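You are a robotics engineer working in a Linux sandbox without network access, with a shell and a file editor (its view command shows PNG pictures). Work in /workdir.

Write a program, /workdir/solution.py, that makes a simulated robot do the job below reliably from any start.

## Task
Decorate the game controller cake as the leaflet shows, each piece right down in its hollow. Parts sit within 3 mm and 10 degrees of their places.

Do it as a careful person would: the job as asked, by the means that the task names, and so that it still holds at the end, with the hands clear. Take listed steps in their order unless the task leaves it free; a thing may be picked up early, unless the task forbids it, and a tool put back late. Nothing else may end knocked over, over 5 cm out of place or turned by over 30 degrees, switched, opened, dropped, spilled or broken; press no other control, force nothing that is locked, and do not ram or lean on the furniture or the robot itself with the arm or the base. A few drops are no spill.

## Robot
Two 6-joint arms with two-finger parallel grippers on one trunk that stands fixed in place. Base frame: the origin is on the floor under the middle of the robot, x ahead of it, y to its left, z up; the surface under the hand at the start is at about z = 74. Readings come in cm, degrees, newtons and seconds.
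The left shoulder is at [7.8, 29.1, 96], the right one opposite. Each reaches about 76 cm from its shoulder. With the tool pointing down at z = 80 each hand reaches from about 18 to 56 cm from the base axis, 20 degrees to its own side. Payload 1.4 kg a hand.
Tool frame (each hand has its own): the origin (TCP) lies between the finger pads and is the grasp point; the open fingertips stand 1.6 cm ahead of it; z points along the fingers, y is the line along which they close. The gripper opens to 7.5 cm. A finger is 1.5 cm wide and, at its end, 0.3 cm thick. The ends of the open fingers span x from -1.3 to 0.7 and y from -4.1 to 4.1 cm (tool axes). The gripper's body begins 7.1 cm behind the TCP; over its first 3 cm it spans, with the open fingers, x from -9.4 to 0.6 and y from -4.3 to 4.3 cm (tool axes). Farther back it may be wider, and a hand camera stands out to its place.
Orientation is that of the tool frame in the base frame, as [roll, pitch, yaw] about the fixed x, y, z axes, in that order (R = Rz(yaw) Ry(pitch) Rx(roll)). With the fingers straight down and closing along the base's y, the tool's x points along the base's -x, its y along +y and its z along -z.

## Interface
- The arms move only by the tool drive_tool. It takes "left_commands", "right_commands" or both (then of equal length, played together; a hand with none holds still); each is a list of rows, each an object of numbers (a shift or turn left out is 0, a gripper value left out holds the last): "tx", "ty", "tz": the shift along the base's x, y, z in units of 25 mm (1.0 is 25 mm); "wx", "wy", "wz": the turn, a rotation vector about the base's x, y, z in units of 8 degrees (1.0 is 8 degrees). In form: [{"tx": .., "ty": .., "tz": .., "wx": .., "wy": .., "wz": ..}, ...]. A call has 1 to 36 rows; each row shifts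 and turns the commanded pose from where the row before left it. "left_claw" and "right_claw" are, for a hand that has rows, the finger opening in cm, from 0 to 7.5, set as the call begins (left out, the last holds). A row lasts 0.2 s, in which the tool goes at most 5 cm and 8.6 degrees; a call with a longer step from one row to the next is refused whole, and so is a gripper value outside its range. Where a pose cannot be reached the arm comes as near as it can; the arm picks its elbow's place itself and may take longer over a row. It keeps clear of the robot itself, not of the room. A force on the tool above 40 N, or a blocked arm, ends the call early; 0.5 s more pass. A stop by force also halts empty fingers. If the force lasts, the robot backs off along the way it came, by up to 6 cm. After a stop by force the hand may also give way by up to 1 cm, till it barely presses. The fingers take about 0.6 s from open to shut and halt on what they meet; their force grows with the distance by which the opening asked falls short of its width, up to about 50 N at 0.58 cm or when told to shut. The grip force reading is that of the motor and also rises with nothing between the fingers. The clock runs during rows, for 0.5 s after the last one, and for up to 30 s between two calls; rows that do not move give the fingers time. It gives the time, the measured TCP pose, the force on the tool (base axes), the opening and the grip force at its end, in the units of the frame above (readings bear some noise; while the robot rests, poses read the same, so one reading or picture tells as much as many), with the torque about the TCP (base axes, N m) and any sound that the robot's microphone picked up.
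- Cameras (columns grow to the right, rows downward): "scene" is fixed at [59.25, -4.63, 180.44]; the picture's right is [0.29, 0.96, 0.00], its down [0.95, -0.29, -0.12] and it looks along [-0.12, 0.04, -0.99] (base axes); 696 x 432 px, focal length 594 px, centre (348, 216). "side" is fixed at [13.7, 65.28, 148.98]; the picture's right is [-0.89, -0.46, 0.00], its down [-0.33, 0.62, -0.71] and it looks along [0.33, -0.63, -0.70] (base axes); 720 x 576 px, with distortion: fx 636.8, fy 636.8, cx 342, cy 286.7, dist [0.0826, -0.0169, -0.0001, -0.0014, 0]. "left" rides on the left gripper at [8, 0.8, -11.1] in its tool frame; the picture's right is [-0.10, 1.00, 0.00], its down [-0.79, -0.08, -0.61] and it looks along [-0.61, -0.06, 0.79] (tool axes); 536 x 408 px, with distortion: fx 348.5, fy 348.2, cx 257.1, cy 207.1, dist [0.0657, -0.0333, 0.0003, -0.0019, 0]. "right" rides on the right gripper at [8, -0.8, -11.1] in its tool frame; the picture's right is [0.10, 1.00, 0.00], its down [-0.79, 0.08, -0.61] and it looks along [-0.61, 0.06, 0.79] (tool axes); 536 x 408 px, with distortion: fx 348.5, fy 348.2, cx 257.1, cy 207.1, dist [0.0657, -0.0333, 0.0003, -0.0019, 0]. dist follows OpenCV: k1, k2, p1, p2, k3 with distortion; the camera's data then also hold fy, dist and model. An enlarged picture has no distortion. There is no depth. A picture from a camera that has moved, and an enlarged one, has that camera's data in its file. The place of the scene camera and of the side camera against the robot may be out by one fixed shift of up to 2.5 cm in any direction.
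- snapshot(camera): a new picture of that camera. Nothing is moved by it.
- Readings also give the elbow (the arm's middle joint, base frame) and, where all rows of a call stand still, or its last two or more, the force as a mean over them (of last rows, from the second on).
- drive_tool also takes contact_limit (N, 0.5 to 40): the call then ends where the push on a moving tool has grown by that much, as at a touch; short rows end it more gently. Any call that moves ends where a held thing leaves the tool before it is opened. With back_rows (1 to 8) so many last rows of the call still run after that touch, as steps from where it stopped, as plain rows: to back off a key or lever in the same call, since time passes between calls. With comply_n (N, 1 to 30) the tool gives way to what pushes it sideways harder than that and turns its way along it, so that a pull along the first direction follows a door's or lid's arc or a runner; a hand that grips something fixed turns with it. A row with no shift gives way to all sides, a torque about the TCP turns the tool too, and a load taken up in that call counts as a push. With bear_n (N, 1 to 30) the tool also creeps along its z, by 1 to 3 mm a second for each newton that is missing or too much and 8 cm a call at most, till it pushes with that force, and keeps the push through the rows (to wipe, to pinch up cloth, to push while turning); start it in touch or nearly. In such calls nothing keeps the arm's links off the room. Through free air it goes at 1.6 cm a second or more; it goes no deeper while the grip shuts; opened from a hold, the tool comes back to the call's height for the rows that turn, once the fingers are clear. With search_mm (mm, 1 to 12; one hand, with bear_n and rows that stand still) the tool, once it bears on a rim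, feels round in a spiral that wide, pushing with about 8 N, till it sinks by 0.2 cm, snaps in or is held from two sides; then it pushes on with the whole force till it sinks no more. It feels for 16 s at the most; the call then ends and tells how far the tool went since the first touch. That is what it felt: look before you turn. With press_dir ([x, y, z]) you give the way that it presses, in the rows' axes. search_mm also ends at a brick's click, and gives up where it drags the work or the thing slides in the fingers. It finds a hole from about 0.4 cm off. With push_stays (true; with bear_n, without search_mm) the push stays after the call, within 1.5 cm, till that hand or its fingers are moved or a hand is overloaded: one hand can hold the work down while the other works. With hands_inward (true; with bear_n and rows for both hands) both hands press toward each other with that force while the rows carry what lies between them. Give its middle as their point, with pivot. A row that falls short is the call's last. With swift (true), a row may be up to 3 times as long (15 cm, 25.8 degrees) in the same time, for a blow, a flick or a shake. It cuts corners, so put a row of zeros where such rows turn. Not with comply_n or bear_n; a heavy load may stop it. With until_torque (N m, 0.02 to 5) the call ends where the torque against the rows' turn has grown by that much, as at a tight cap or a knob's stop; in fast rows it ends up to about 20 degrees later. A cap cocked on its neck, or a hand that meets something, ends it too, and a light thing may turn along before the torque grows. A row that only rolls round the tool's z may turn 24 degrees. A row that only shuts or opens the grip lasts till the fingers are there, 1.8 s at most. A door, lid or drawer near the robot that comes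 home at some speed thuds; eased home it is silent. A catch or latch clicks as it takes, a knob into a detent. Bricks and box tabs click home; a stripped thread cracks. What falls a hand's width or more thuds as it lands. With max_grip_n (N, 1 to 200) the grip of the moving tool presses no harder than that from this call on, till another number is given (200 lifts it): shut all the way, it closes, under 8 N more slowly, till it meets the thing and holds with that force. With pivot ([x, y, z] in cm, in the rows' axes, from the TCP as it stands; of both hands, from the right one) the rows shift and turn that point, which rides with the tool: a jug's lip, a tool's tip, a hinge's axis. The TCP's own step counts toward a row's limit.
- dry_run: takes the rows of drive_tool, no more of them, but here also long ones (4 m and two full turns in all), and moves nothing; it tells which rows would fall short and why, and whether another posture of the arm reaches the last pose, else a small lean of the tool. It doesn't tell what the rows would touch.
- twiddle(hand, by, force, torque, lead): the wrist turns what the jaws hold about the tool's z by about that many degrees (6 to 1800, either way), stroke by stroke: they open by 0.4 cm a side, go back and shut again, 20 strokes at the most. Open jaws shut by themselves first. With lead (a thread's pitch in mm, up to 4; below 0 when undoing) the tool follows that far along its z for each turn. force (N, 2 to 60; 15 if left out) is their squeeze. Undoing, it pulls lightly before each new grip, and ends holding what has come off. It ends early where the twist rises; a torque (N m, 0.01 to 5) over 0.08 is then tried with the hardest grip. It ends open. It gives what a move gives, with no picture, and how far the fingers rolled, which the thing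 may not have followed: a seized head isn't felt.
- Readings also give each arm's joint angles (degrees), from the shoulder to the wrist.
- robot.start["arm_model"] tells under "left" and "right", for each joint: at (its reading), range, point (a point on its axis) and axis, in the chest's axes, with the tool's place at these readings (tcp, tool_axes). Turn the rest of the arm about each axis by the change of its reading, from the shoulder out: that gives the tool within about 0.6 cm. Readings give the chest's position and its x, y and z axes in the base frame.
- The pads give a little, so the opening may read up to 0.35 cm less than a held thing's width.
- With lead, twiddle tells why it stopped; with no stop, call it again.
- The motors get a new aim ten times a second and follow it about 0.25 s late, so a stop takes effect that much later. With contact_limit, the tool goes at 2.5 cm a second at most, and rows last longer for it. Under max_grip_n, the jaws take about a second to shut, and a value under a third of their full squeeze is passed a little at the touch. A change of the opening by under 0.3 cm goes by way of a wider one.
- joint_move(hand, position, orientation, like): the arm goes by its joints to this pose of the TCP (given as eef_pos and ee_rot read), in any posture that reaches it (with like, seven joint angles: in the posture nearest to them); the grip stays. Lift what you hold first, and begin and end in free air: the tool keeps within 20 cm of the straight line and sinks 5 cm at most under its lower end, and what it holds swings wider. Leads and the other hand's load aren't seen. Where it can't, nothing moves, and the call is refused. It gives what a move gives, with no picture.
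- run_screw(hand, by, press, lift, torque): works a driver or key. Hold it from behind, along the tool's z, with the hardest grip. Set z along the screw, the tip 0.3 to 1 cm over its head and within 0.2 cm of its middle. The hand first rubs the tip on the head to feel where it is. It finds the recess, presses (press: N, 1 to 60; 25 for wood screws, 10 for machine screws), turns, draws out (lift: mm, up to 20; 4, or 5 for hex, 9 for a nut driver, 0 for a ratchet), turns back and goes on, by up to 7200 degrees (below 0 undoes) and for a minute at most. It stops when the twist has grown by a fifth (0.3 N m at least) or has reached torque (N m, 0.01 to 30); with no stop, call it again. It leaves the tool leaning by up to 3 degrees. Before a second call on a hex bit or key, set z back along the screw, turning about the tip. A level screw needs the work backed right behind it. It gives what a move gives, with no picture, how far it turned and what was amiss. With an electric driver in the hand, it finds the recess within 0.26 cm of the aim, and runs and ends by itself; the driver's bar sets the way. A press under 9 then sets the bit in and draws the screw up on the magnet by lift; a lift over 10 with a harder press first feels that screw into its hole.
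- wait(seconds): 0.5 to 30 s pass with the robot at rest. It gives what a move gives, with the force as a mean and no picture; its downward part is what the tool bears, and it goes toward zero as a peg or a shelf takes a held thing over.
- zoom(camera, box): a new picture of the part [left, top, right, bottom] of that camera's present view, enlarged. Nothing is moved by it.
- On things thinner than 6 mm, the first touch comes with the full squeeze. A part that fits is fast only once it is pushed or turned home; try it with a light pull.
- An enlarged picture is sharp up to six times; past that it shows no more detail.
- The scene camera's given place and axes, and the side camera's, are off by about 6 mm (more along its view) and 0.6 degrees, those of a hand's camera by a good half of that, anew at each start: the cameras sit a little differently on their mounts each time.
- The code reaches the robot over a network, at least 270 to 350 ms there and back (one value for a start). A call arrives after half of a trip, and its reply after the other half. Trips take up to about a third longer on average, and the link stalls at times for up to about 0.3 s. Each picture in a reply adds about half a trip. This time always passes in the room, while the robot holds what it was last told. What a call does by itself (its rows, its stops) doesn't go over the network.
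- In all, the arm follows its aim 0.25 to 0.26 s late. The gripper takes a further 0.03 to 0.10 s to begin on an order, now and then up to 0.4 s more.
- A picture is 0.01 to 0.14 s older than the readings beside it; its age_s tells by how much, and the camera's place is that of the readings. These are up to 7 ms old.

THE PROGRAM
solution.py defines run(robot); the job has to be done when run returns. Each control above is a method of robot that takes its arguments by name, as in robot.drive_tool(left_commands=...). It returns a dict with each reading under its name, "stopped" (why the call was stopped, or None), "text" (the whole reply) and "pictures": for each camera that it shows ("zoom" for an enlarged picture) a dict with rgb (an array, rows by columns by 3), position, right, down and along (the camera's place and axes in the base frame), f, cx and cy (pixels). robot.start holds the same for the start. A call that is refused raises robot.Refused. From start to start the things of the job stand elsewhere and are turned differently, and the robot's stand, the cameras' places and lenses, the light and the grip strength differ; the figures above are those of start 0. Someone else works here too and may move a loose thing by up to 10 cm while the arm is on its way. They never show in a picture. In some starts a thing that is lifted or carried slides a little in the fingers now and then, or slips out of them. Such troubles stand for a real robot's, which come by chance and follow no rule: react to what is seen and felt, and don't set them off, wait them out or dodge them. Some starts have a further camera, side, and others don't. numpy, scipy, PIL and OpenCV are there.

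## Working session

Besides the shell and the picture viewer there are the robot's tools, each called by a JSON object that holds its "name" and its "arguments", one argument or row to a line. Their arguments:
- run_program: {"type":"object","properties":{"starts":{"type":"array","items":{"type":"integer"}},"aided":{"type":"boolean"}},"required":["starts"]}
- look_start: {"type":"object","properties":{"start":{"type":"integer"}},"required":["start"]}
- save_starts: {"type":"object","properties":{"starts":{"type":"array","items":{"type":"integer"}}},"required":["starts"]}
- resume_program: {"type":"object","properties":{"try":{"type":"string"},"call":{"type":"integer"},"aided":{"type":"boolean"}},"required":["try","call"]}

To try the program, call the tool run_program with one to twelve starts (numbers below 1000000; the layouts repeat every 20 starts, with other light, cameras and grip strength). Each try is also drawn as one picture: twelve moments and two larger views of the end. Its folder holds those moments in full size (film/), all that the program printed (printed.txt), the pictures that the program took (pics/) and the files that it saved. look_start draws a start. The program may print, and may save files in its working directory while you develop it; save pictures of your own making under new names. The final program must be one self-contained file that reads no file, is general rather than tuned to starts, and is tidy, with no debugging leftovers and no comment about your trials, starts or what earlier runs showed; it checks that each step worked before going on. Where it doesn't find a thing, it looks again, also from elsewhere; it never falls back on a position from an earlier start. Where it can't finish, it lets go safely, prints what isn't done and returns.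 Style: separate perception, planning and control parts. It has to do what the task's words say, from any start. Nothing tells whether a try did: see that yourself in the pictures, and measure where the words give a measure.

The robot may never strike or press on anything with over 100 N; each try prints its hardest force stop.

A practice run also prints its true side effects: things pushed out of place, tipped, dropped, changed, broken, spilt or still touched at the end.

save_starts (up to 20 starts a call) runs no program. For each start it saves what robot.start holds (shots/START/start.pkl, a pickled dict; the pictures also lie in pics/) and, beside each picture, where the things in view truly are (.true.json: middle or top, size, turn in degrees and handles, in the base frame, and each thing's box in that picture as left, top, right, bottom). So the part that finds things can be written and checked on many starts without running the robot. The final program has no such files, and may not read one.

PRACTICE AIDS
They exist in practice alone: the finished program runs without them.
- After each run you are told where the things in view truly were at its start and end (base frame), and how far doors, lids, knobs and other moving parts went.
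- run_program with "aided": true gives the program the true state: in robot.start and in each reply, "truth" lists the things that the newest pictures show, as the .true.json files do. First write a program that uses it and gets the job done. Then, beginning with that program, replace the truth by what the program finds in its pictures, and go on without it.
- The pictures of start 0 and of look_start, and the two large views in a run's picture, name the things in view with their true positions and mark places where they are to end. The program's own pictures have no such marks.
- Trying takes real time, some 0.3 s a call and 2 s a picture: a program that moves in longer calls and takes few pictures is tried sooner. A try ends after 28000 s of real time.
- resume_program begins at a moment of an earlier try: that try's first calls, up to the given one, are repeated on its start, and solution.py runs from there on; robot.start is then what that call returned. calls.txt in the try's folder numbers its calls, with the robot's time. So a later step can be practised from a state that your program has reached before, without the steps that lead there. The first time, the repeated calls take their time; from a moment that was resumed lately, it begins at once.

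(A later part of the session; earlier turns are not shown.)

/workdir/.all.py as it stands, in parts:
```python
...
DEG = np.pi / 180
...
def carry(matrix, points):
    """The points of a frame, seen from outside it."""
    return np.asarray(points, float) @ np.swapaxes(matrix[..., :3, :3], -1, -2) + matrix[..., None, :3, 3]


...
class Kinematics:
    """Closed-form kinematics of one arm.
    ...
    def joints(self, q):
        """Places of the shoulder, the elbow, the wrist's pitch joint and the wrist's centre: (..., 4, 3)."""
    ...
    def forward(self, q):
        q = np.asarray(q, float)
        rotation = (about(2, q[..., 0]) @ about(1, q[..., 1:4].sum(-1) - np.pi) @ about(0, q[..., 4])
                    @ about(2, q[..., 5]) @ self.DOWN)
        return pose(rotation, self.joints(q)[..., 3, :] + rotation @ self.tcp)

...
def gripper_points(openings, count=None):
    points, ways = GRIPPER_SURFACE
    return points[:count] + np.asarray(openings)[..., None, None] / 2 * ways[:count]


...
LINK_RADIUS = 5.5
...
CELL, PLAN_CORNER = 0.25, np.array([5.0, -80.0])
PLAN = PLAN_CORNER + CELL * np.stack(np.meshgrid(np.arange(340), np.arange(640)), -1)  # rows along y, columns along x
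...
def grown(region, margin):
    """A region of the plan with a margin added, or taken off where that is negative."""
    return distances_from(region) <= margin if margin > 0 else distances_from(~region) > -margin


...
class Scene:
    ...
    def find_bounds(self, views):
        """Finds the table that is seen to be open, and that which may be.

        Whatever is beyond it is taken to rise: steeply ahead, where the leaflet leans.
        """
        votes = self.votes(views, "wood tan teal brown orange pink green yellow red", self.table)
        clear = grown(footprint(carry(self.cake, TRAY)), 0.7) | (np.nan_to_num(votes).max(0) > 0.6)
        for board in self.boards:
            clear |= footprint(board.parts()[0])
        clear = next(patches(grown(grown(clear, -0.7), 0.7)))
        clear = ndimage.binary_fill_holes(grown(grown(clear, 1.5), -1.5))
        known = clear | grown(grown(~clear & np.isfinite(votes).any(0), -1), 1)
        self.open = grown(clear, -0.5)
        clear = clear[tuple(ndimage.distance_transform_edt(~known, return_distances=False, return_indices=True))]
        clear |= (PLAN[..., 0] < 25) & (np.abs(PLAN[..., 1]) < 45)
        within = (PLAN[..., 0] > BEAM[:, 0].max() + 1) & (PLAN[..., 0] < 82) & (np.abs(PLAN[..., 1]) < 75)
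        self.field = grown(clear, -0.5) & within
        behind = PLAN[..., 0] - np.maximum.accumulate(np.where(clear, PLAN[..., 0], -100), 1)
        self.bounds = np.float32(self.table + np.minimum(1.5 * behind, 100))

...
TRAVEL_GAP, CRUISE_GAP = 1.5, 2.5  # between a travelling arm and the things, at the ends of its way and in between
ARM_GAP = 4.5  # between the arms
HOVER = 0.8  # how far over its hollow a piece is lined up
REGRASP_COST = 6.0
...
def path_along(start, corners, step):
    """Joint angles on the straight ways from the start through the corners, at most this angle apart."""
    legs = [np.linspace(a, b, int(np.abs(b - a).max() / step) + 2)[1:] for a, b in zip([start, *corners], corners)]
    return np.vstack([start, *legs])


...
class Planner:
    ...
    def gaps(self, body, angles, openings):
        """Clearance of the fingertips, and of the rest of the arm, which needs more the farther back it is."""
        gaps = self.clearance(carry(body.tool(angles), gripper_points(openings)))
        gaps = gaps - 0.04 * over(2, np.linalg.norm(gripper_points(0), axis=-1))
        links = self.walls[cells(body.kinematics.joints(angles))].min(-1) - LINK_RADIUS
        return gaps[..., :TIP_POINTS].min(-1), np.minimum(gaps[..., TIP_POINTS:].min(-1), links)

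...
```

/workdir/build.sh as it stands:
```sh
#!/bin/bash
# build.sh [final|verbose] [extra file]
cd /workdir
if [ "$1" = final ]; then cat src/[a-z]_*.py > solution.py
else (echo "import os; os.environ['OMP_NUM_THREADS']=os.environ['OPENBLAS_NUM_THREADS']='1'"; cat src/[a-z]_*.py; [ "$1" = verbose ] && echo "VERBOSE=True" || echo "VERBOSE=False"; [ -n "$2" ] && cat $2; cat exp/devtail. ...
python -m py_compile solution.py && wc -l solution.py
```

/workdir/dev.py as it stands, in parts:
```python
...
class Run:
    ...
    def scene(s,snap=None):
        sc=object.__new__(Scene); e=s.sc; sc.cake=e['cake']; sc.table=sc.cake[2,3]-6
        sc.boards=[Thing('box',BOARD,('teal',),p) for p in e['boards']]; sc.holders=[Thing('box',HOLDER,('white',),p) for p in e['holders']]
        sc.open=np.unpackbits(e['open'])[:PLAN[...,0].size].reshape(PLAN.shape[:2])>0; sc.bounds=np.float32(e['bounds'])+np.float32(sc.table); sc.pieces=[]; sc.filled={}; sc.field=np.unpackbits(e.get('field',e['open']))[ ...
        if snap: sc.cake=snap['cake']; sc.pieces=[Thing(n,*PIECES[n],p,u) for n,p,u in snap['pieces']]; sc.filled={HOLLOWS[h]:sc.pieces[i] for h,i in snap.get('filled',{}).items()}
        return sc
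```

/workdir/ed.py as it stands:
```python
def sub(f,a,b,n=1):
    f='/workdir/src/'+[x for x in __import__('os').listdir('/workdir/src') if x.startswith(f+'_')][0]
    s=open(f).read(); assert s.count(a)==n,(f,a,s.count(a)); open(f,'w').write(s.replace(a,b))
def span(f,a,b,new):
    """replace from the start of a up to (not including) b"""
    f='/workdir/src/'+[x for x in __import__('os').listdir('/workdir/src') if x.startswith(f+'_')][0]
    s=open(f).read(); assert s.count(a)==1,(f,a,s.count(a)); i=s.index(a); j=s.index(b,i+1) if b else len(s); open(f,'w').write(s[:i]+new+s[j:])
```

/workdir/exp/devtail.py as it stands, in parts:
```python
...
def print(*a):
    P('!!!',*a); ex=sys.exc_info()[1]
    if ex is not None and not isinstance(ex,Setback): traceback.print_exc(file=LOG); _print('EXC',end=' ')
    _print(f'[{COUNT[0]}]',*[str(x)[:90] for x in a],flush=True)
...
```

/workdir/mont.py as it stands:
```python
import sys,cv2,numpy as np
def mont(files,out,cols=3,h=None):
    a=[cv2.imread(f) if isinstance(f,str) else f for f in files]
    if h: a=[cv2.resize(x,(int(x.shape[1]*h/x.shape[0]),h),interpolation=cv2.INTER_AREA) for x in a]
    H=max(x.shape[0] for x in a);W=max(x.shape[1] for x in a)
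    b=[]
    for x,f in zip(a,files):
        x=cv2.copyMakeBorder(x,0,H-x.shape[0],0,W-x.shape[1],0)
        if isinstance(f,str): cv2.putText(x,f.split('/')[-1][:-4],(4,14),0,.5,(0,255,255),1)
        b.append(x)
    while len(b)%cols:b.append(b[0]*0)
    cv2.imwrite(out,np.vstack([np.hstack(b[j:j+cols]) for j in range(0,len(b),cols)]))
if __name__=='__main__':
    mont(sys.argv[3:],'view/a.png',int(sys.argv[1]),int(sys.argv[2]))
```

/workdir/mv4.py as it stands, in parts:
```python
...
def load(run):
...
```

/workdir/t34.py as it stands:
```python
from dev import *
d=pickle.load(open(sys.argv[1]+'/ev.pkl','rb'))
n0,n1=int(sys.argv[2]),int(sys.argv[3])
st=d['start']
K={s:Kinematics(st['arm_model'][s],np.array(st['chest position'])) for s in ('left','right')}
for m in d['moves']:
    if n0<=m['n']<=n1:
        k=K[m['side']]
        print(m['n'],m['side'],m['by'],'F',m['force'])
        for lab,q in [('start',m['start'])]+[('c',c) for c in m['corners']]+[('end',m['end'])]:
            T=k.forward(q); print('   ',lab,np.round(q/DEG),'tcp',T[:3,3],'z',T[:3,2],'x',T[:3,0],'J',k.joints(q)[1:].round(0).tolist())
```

```bash
cd /workdir; sed -n '/^4[4-9][0-9]/p' runs/031_start10/calls.txt | cut -c1-200 | head -5; grep -n -i 'block' runs/*/log.txt | cut -c1-200 | grep STOPPED; ls shots/10/pics
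```

```text
440 917.8 s zoom
441 918.6 s zoom
442 922.0 s drive_tool
443 924.2 s drive_tool
444 925.2 s drive_tool
runs/031_start10/log.txt:174:[146|408] STOPPED stopped in row 33 (right hand): the arm was blocked; the commanded pose is now the measured one
runs/031_start10/log.txt:178:[148|416] STOPPED stopped in row 29 (right hand): the arm was blocked (forearm on something outside); the commanded pose is now the measured one
000_left.json
000_left.png
000_left.true.json
000_right.json
000_right.png
000_right.true.json
000_scene.json
000_scene.png
000_scene.true.json
000_side.json
000_side.png
000_side.true.json
```

View /workdir/runs/031_start10/film.png

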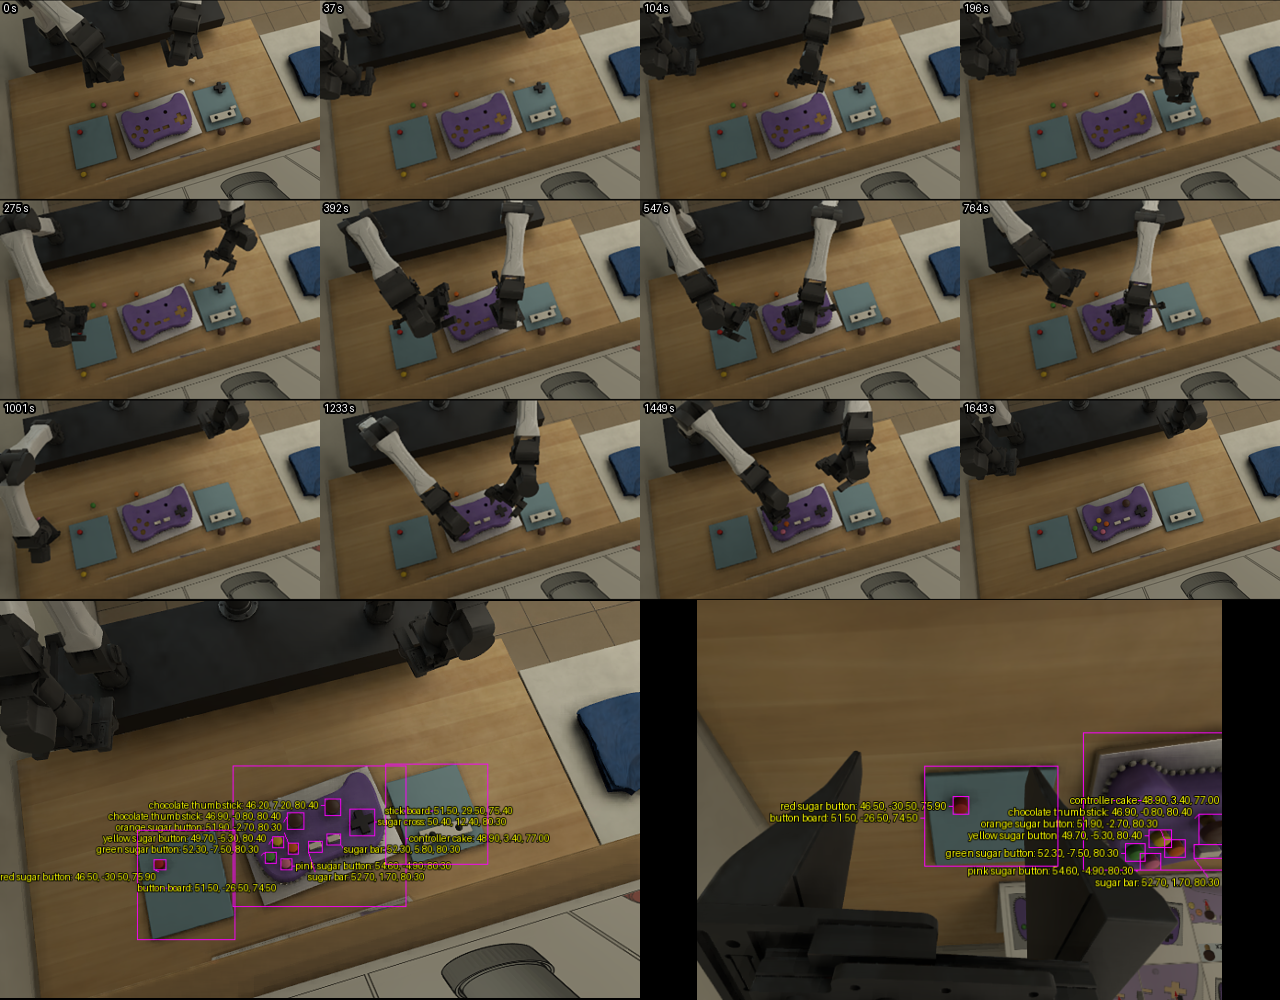

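```bash
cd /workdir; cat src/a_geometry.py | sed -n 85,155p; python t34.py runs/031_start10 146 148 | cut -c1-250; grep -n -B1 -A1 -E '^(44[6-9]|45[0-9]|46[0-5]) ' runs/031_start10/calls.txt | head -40
```

```text
class Kinematics:
    """Closed-form kinematics of one arm.

    Its six angles are the swing, three pitches, the side lean and the roll; all are signed alike for both arms.
    """

    DOWN = np.diag([-1.0, 1.0, -1.0])
    MOVING = [0, 1, 3, 4, 5, 6]

    def __init__(self, model, chest):
        points, axes = np.array(model["point"])[self.MOVING], np.array(model["axis"])[self.MOVING]
        tool = np.array(model["tool_axes"]).T
        out = np.cross(axes[1], EZ)
        along = np.linalg.lstsq(np.c_[axes[4], -axes[5]], points[5] - points[4], rcond=None)[0][0]
        wrist = points[4] + along * axes[4]
        links = [points[2] - points[1], points[3] - points[2], wrist - points[3]]
        self.base = np.r_[points[0, :2], points[1, 2]] + chest
        self.offset = (points[1] - points[0]) @ out
        self.lengths = np.linalg.norm(links, axis=1)
        self.tcp = tool.T @ (model["tcp"] - wrist)
        self.sign = np.sign([axes[0, 2], 1, 1, 1, axes[4] @ np.cross(links[2], axes[1]), -axes[5] @ tool[:, 2]])
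        self.zero = np.array([0, 0, 0, 0, 90, 0])
        at = self.from_readings(model["at"])
        self.crank = at[1] + at[2] - np.arctan2(links[1] @ out, links[1][2])
        ends = [self.from_readings(end) for end in np.array(model["range"]).T]
        self.low, self.high = np.min(ends, 0) + 2 * DEG, np.max(ends, 0) - 2 * DEG
        self.low[2] = max(self.low[2], self.crank + 18 * DEG)  # the elbow is never to be straight

    def from_readings(self, degrees):
        return self.sign * (np.array(degrees)[self.MOVING] - self.zero) * DEG

    def to_readings(self, q):
        return np.insert(self.sign * q / DEG + self.zero, 2, 0)

    def joints(self, q):
        """Places of the shoulder, the elbow, the wrist's pitch joint and the wrist's centre: (..., 4, 3)."""
        out = np.stack([np.cos(q[..., 0]), np.sin(q[..., 0]), 0 * q[..., 0]], -1)
        pitches = np.cumsum(q[..., 1:4], -1) - [0, self.crank, 0]
        ways = np.sin(pitches)[..., None] * out[..., None, :] + np.cos(pitches)[..., None] * EZ
        links = self.lengths[:, None] * ways
        shoulder = (self.base + self.offset * out)[..., None, :]
        return np.concatenate([shoulder, shoulder + np.cumsum(links, -2)], -2)

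    def forward(self, q):
        q = np.asarray(q, float)
        rotation = (about(2, q[..., 0]) @ about(1, q[..., 1:4].sum(-1) - np.pi) @ about(0, q[..., 4])
                    @ about(2, q[..., 5]) @ self.DOWN)
        return pose(rotation, self.joints(q)[..., 3, :] + rotation @ self.tcp)

    def solve(self, tool):
        """Elbow-up angles for tool poses; NaN where the arm is too short."""
        wrist = tool[..., :3, 3] - tool[..., :3, :3] @ self.tcp - self.base
        swing = np.arctan2(wrist[..., 1], wrist[..., 0])
        m = about(2, -swing) @ tool[..., :3, :3] @ self.DOWN
        pitch = np.arctan2(m[..., 0, 2], m[..., 2, 2]) + np.pi
        lean, roll = -np.arcsin(np.clip(m[..., 1, 2], -1, 1)), np.arctan2(m[..., 1, 0], m[..., 1, 1])
        a, b, c = self.lengths
        out = np.hypot(wrist[..., 0], wrist[..., 1]) - self.offset - c * np.sin(pitch)
        up = wrist[..., 2] - c * np.cos(pitch)
        cosine = (out ** 2 + up ** 2 - a * a - b * b) / (2 * a * b)
        bend = np.arccos(np.where(np.abs(cosine) <= 1, cosine, np.nan))
        shoulder = np.arctan2(out, up) - np.arctan2(b * np.sin(bend), a + b * np.cos(bend))
        elbow = bend + self.crank
        return np.stack([swing, shoulder, elbow, pitch - shoulder - elbow, lean, roll], -1)

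    def room(self, q):
        """How far the angles are from the nearest end of their ranges."""
        return np.nan_to_num(np.minimum(q - self.low, self.high - q), nan=-1.0).min(-1)

    def limited(self, q):
        return np.clip(q, self.low, self.high)
146 right swing F [-0.4, -0.2, -0.6]
    start [-47.  12. 131.  23.  50.  73.] tcp [ 34.7  -45.95  85.25] z [ 0.67  0.4  -0.62] x [-0.52 -0.34 -0.78] J [[11.0, -35.0, 122.0], [24.0, -50.0, 106.0], [26.0, -51.0, 99.0]]
    c [-26.  22. 108.  48.   6.  76.] tcp [ 36.03 -47.22  84.91] z [ 0.09  0.08 -0.99] x [-0.64 -0.76 -0.12] J [[17.0, -35.0, 120.0], [37.0, -45.0, 109.0], [37.0, -45.0, 102.0]]
    end [-26.  22. 107.  48.   6.  76.] tcp [ 36.08 -47.46  85.27] z [ 0.09  0.07 -0.99] x [-0.63 -0.76 -0.11] J [[17.0, -35.0, 121.0], [37.0, -45.0, 110.0], [37.0, -45.0, 102.0]]
146 right swing F [0.4, 0.3, 0.3]
    start [-26.  22. 107.  48.   6.  76.] tcp [ 36.11 -47.41  85.25] z [ 0.09  0.07 -0.99] x [-0.64 -0.76 -0.11] J [[17.0, -35.0, 120.0], [37.0, -45.0, 110.0], [37.0, -45.0, 102.0]]
    c [-26.  22. 108.  48.   6.  76.] tcp [ 36.03 -47.22  84.91] z [ 0.09  0.08 -0.99] x [-0.64 -0.76 -0.12] J [[17.0, -35.0, 120.0], [37.0, -45.0, 109.0], [37.0, -45.0, 102.0]]
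    end [-26.  23. 107.  48.   6.  75.] tcp [ 36.14 -47.18  84.74] z [ 0.08  0.08 -0.99] x [-0.64 -0.76 -0.11] J [[17.0, -35.0, 120.0], [37.0, -45.0, 109.0], [38.0, -45.0, 102.0]]
147 right swing F [-2.6, -2.1, -1.2]
    start [-26.  23. 107.  48.   6.  75.] tcp [ 36.14 -47.18  84.74] z [ 0.08  0.08 -0.99] x [-0.64 -0.76 -0.11] J [[17.0, -35.0, 120.0], [37.0, -45.0, 109.0], [38.0, -45.0, 102.0]]
    c [-26.  23. 107.  48.   6.  75.] tcp [ 36.14 -47.18  84.74] z [ 0.08  0.08 -0.99] x [-0.64 -0.76 -0.11] J [[17.0, -35.0, 120.0], [37.0, -45.0, 109.0], [38.0, -45.0, 102.0]]
    c [  7.  -0. 138.  33. -45. -73.] tcp [ 31.92 -35.7   86.17] z [ 0.2  -0.69 -0.7 ] x [-0.26  0.65 -0.71] J [[8.0, -30.0, 122.0], [29.0, -27.0, 108.0], [30.0, -27.0, 101.0]]
    c [  7.   4. 138.  29. -45. -73.] tcp [ 32.73 -35.6   84.66] z [ 0.2  -0.69 -0.7 ] x [-0.26  0.65 -0.71] J [[10.0, -30.0, 122.0], [29.0, -27.0, 107.0], [31.0, -27.0, 99.0]]
    end [  7.   4. 138.  29. -45. -73.] tcp [ 32.54 -35.62  84.47] z [ 0.19 -0.69 -0.7 ] x [-0.27  0.65 -0.71] J [[10.0, -30.0, 122.0], [29.0, -27.0, 107.0], [31.0, -27.0, 99.0]]
148 right swing F [-4.8, 1.6, 0.1]
    start [-46.  10. 128.  27.  50.  73.] tcp [ 34.97 -45.92  87.01] z [ 0.67  0.41 -0.62] x [-0.51 -0.36 -0.78] J [[10.0, -35.0, 122.0], [25.0, -50.0, 108.0], [26.0, -51.0, 101.0]]
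    c [-25.  22. 108.  48.   6.  76.] tcp [ 36.11 -47.04  84.91] z [ 0.08  0.08 -0.99] x [-0.63 -0.76 -0.12] J [[17.0, -35.0, 120.0], [37.0, -45.0, 109.0], [37.0, -45.0, 102.0]]
    end [-26.  22. 108.  48.   6.  76.] tcp [ 36.11 -47.22  85.18] z [ 0.09  0.07 -0.99] x [-0.62 -0.77 -0.11] J [[17.0, -35.0, 121.0], [37.0, -45.0, 110.0], [37.0, -45.0, 102.0]]
148 right swing F [1.0, -0.4, -0.3]
    start [-26.  22. 108.  48.   6.  76.] tcp [ 36.13 -47.18  85.18] z [ 0.09  0.07 -0.99] x [-0.63 -0.77 -0.11] J [[17.0, -35.0, 121.0], [37.0, -45.0, 110.0], [37.0, -45.0, 102.0]]
    c [-25.  22. 108.  48.   6.  76.] tcp [ 36.11 -47.04  84.91] z [ 0.08  0.08 -0.99] x [-0.63 -0.76 -0.12] J [[17.0, -35.0, 120.0], [37.0, -45.0, 109.0], [37.0, -45.0, 102.0]]
    end [-26.  22. 107.  48.   6.  76.] tcp [ 36.2  -47.13  85.01] z [ 0.09  0.08 -0.99] x [-0.64 -0.76 -0.12] J [[17.0, -35.0, 120.0], [37.0, -45.0, 109.0], [38.0, -45.0, 102.0]]
445-445 926.9 s drive_tool
446:446 929.4 s drive_tool
447:447 929.7 s zoom
448:448 930.5 s zoom
449:449 933.0 s drive_tool
450:450 934.8 s drive_tool
451:451 935.3 s dry_run
452:452 939.7 s drive_tool
453:453 940.1 s dry_run
454:454 943.1 s drive_tool
455:455 943.4 s zoom
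456:456 944.5 s dry_run
457:457 949.4 s drive_tool
458:458 949.7 s zoom
459:459 970.0 s drive_tool
460:460 970.3 s dry_run
461:461 973.4 s drive_tool
462:462 973.7 s zoom
463:463 976.0 s drive_tool
464:464 976.5 s zoom
465:465 978.8 s drive_tool
466-466 981.6 s drive_tool
```

```bash
cd /workdir && cat > t67.py <<'EOF'
from dev import *
# where the walls were put
for run in sys.argv[1:]:
    R=Run(run); sc=R.scene(); w=sc.bounds>sc.table+30; out=[]
    for x in (12,20,28,36,44,52,60):
        i=int((x-5)/CELL); ys=PLAN[:,i,1]; f=sc.field[:,i]
        out.append('%5.1f/%5.1f'%(ys[w[:,i]&(ys<0)].max(initial=-99),ys[f].min(initial=0)))
    i=int((40-5)/CELL); ys=PLAN[:,i,1]
    print(run[5:],' '.join(out),'| left',ys[w[:,i]&(ys>0)].min(initial=99))
EOF
python t67.py runs/028* runs/029* runs/031* runs/025* runs/027*
```

```text
028_start65 -59.5/  0.0 -59.5/-55.5 -59.0/-53.2 -57.8/-53.2 -54.2/-53.2 -54.2/-53.0 -54.0/-53.2 | left 69.75
028_start71 -45.0/  0.0 -69.0/-68.2 -73.5/-69.2 -73.5/-67.5 -73.5/-67.8 -68.8/-68.0 -69.5/-68.8 | left 52.75
028_start72 -45.0/  0.0 -68.5/-67.8 -68.5/-67.5 -69.5/-68.8 -70.8/-68.8 -70.8/-67.5 -70.8/-67.5 | left 52.75
028_start74 -45.0/  0.0 -61.8/-58.8 -61.8/-59.0 -61.2/-59.0 -60.0/-59.0 -60.0/-59.0 -60.0/-59.2 | left 62.0
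028_start76 -61.5/  0.0 -68.8/-59.8 -68.8/-59.5 -64.2/-59.0 -60.2/-59.0 -60.0/-59.0 -59.8/-58.8 | left 63.75
028_start78 -45.0/  0.0 -60.2/-59.5 -60.8/-57.2 -60.8/-57.5 -59.2/-57.5 -58.5/-57.2 -58.2/-57.2 | left 64.0
028_start81 -99.0/  0.0 -99.0/-74.8 -99.0/-68.8 -99.0/-57.5 -99.0/-57.0 -60.5/-56.8 -58.0/-56.5 | left 63.5
029_start80 -45.0/  0.0 -60.0/-58.0 -60.0/-58.5 -60.0/-58.5 -59.8/-58.5 -59.8/-58.8 -59.5/-58.8 | left 63.5
029_start82 -63.8/  0.0 -67.0/-62.0 -67.0/-64.2 -67.0/-64.0 -65.2/-64.2 -65.2/-64.5 -65.2/-64.5 | left 62.25
029_start83 -50.2/  0.0 -50.2/-48.8 -50.0/-48.5 -50.0/-48.8 -49.5/-48.5 -49.5/-48.5 -49.5/-48.5 | left 74.25
029_start84 -69.0/  0.0 -69.8/-69.0 -69.8/-69.0 -75.5/-74.2 -75.5/-70.0 -75.5/-70.5 -71.5/-70.8 | left 52.5
029_start87 -57.0/  0.0 -61.5/-58.8 -61.5/-60.0 -61.5/-60.0 -60.8/-59.5 -60.8/-59.8 -60.5/-59.8 | left 61.25
029_start88 -99.0/  0.0 -99.0/-64.2 -99.0/-53.0 -79.0/-53.0 -55.8/-53.0 -53.8/-52.8 -53.8/-52.8 | left 67.0
029_start90 -99.0/  0.0 -99.0/-74.8 -99.0/-70.0 -99.0/-57.5 -78.8/-57.2 -62.5/-56.8 -58.0/-56.2 | left 63.75
031_start10 -63.2/  0.0 -63.2/-57.2 -62.5/-58.2 -59.8/-57.8 -59.0/-57.0 -58.8/-56.8 -58.2/-56.2 | left 64.0
031_start15 -45.0/  0.0 -61.2/-58.8 -61.2/-58.2 -60.8/-58.2 -59.2/-58.2 -59.2/-58.2 -59.0/-58.0 | left 62.25
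031_start20 -45.0/  0.0 -62.0/-60.2 -62.0/-57.8 -62.0/-58.2 -59.2/-58.5 -59.2/-58.2 -59.8/-58.8 | left 64.75
031_start3 -56.8/  0.0 -56.8/-48.8 -55.5/-48.5 -50.2/-48.8 -49.8/-48.8 -49.8/-48.8 -49.8/-48.8 | left 75.25
025_start66 -45.0/  0.0 -60.5/-36.0 -62.8/-55.5 -64.2/-63.5 -64.5/-63.8 -64.5/-63.8 -64.5/-63.8 | left 57.25
025_start69 -72.2/  0.0 -72.2/-12.5 -68.8/-49.2 -60.0/-49.0 -51.5/-49.2 -50.2/-49.2 -50.2/-49.5 | left 72.0
025_start73 -99.0/-54.5 -99.0/-57.2 -99.0/-60.0 -74.0/-64.2 -67.5/-64.5 -65.5/-64.0 -66.0/-65.2 | left 99.0
025_start75 -45.0/  0.0 -63.2/-49.8 -63.2/-58.8 -63.2/-58.8 -59.8/-58.5 -59.8/-58.5 -59.5/-58.2 | left 61.75
025_start77 -53.8/  0.0 -53.8/-20.8 -53.8/-14.2 -53.8/-52.2 -53.8/-52.0 -53.2/-51.8 -52.8/-51.2 | left 68.5
025_start79 -48.8/  0.0 -49.8/-21.2 -50.5/-21.2 -50.5/-49.8 -50.8/-50.0 -50.8/-50.0 -51.0/-50.2 | left 71.5
027_start60 -45.0/  0.0 -59.2/-56.8 -59.2/-57.5 -59.0/-58.2 -59.0/-58.2 -59.2/-58.5 -59.2/-58.2 | left 63.0
027_start62 -46.8/  0.0 -73.5/-65.5 -72.2/-64.5 -68.2/-65.0 -65.8/-65.0 -65.8/-65.0 -65.8/-64.8 | left 66.75
027_start63 -51.8/  0.0 -51.8/-48.5 -51.5/-48.5 -50.2/-48.8 -49.5/-48.8 -49.5/-48.8 -49.5/-48.8 | left 99.0
027_start64 -45.0/  0.0 -69.2/-68.5 -69.5/-68.8 -69.8/-69.0 -70.2/-69.5 -74.8/-71.0 -74.8/-70.5 | left 52.75
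027_start68 -69.0/  0.0 -69.0/-61.5 -68.0/-55.2 -64.5/-53.5 -59.2/-53.0 -54.5/-53.0 -54.0/-52.8 | left 67.25
```

```bash
cd /workdir && cat > e_tmp.py <<'EOF'
from ed import *
sub('e','''        Whatever is beyond it is taken to rise: steeply ahead, where the leaflet leans.
''','''        Whatever is beyond it is taken to rise: steeply ahead, where the leaflet leans, and as a straight wall at
        either side, even where that looks like wood in places.
''')
sub('e','''        clear |= (PLAN[..., 0] < 25)''','''        ahead = clear[:, (PLAN[0, :, 0] > 30) & (PLAN[0, :, 0] < 60)]
        clear &= ndimage.binary_fill_holes(ahead.mean(1) > 0.7)[:, None]
        clear |= (PLAN[..., 0] < 25)''')
sub('g','.min(-1) - LINK_RADIUS\n','.min(-1) - LINK_RADIUS - WALL_GAP\n')
sub('g','''ARM_GAP = 4.5  # between the arms
''','''ARM_GAP, WALL_GAP = 4.5, 1.0  # between the arms; what a link keeps in addition from a wall
''')
EOF
python e_tmp.py
cat > t68.py <<'EOF'
from dev import *
res={}
for run in sys.argv[1:]:
    try: R=Run(run); sc=R.scene()
    except Exception as ex: continue
    clear=grown(sc.field,.5); ahead=clear[:,(PLAN[0,:,0]>30)&(PLAN[0,:,0]<60)]; ys=PLAN[ndimage.binary_fill_holes(ahead.mean(1)>.7),0,1]
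    K={s:Kinematics(R.start['arm_model'][s],np.array(R.start['chest position'])) for s in ('left','right')}
    mv=pickle.load(open(run+'/ev.pkl','rb'))['moves']
    J=np.vstack([K['right'].joints(path_along(m['start'],m['corners'],3*DEG)).reshape(-1,3) for m in mv if m['side']=='right'])
    H=np.vstack([carry(K['right'].forward(path_along(m['start'],m['corners'],3*DEG)),gripper_points(7.5)).reshape(-1,3) for m in mv if m['side']=='right'])
    res.setdefault(int(run.split('start')[1])%20,[]).append('%.1f/%.1f (j %.1f h %.1f)'%(ys.min(),ys.max(),J[:,1].min()-ys.min(),H[:,1].min()-ys.min()))
for k in sorted(res): print(k,*res[k])
EOF
python t68.py runs/02[4-9]* runs/03*
```

```text
0 -58.8/61.5 (j 20.3 h 12.1) -58.8/62.0 (j 17.7 h 9.2) -59.2/62.0 (j 13.2 h 4.8) -58.8/62.0 (j 13.4 h 6.9) -58.8/62.2 (j 13.4 h 6.9)
1 -57.5/63.0 (j 10.5 h 5.3) -57.5/63.2 (j 12.2 h 5.7)
2 -65.5/55.0 (j 12.2 h 4.7) -64.8/55.5 (j 10.1 h 4.5)
3 -49.0/65.2 (j 15.1 h 7.9) -49.2/73.5 (j 11.7 h 6.4) -49.0/72.5 (j 9.0 h 3.5) -49.2/73.8 (j 11.5 h 6.3) -49.2/74.0 (j 8.4 h 6.3)
4 -69.8/50.0 (j 20.7 h 11.4) -70.8/49.8 (j 14.1 h 6.6)
5 -53.8/66.8 (j 10.0 h 3.5) -53.5/66.5 (j 9.7 h 3.1)
6 -64.0/56.5 (j 18.6 h 11.2) -64.0/56.5 (j 26.0 h 18.9)
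7 -60.0/60.5 (j 12.5 h 6.2) -60.2/60.5 (j 9.5 h 4.0)
8 -53.2/66.8 (j 19.4 h 12.2) -55.8/64.5 (j 9.3 h 3.7) -53.5/66.5 (j 19.5 h 10.6) -53.5/66.8 (j 15.6 h 7.8) -53.5/66.8 (j 14.2 h 7.0)
9 -49.8/71.0 (j 8.2 h 1.8)
10 -57.0/63.5 (j 13.7 h 7.2) -57.2/63.2 (j 19.2 h 9.6) -57.5/63.5 (j 6.5 h 1.8) -57.2/63.5 (j 5.4 h -0.3)
11 -68.8/51.2 (j 19.6 h 13.0) -68.0/51.5 (j 18.9 h 12.4)
12 -67.0/52.5 (j 13.7 h 6.9) -68.2/52.5 (j 8.3 h 3.0)
13 -64.5/56.5 (j 10.3 h 4.0)
14 -59.2/61.2 (j 17.8 h 11.0) -59.5/61.0 (j 14.9 h 8.4)
15 -59.0/61.5 (j 13.6 h 7.0) -58.8/62.0 (j 13.1 h 6.5)
16 -59.5/61.0 (j 14.5 h 7.9)
17 -52.2/68.2 (j 17.2 h 10.1)
18 -57.8/62.2 (j 20.7 h 15.0)
19 -50.2/70.2 (j 8.8 h 2.4)
```

```bash
cd /workdir && ./build.sh dev && wc -l solution.py src/*.py && awk 'length>120' src/*.py | wc -l && ls runs | tail -5 && free -m && df -h . | tail -1
```

```text
2514 solution.py
  2514 solution.py
   155 src/a_geometry.py
   189 src/b_models.py
   369 src/c_vision.py
   141 src/d_calibration.py
   465 src/e_scene.py
   363 src/g_planning.py
   224 src/h_control.py
   498 src/i_job.py
  4918 total
0
030_start8
031_start10
031_start15
031_start20
031_start3
               total        used        free      shared  buff/cache   available
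Mem:            3984         347        3131          13         728        3637
Swap:              0           0           0
/dev/vda        252G  2.6G   79G   4% /
```

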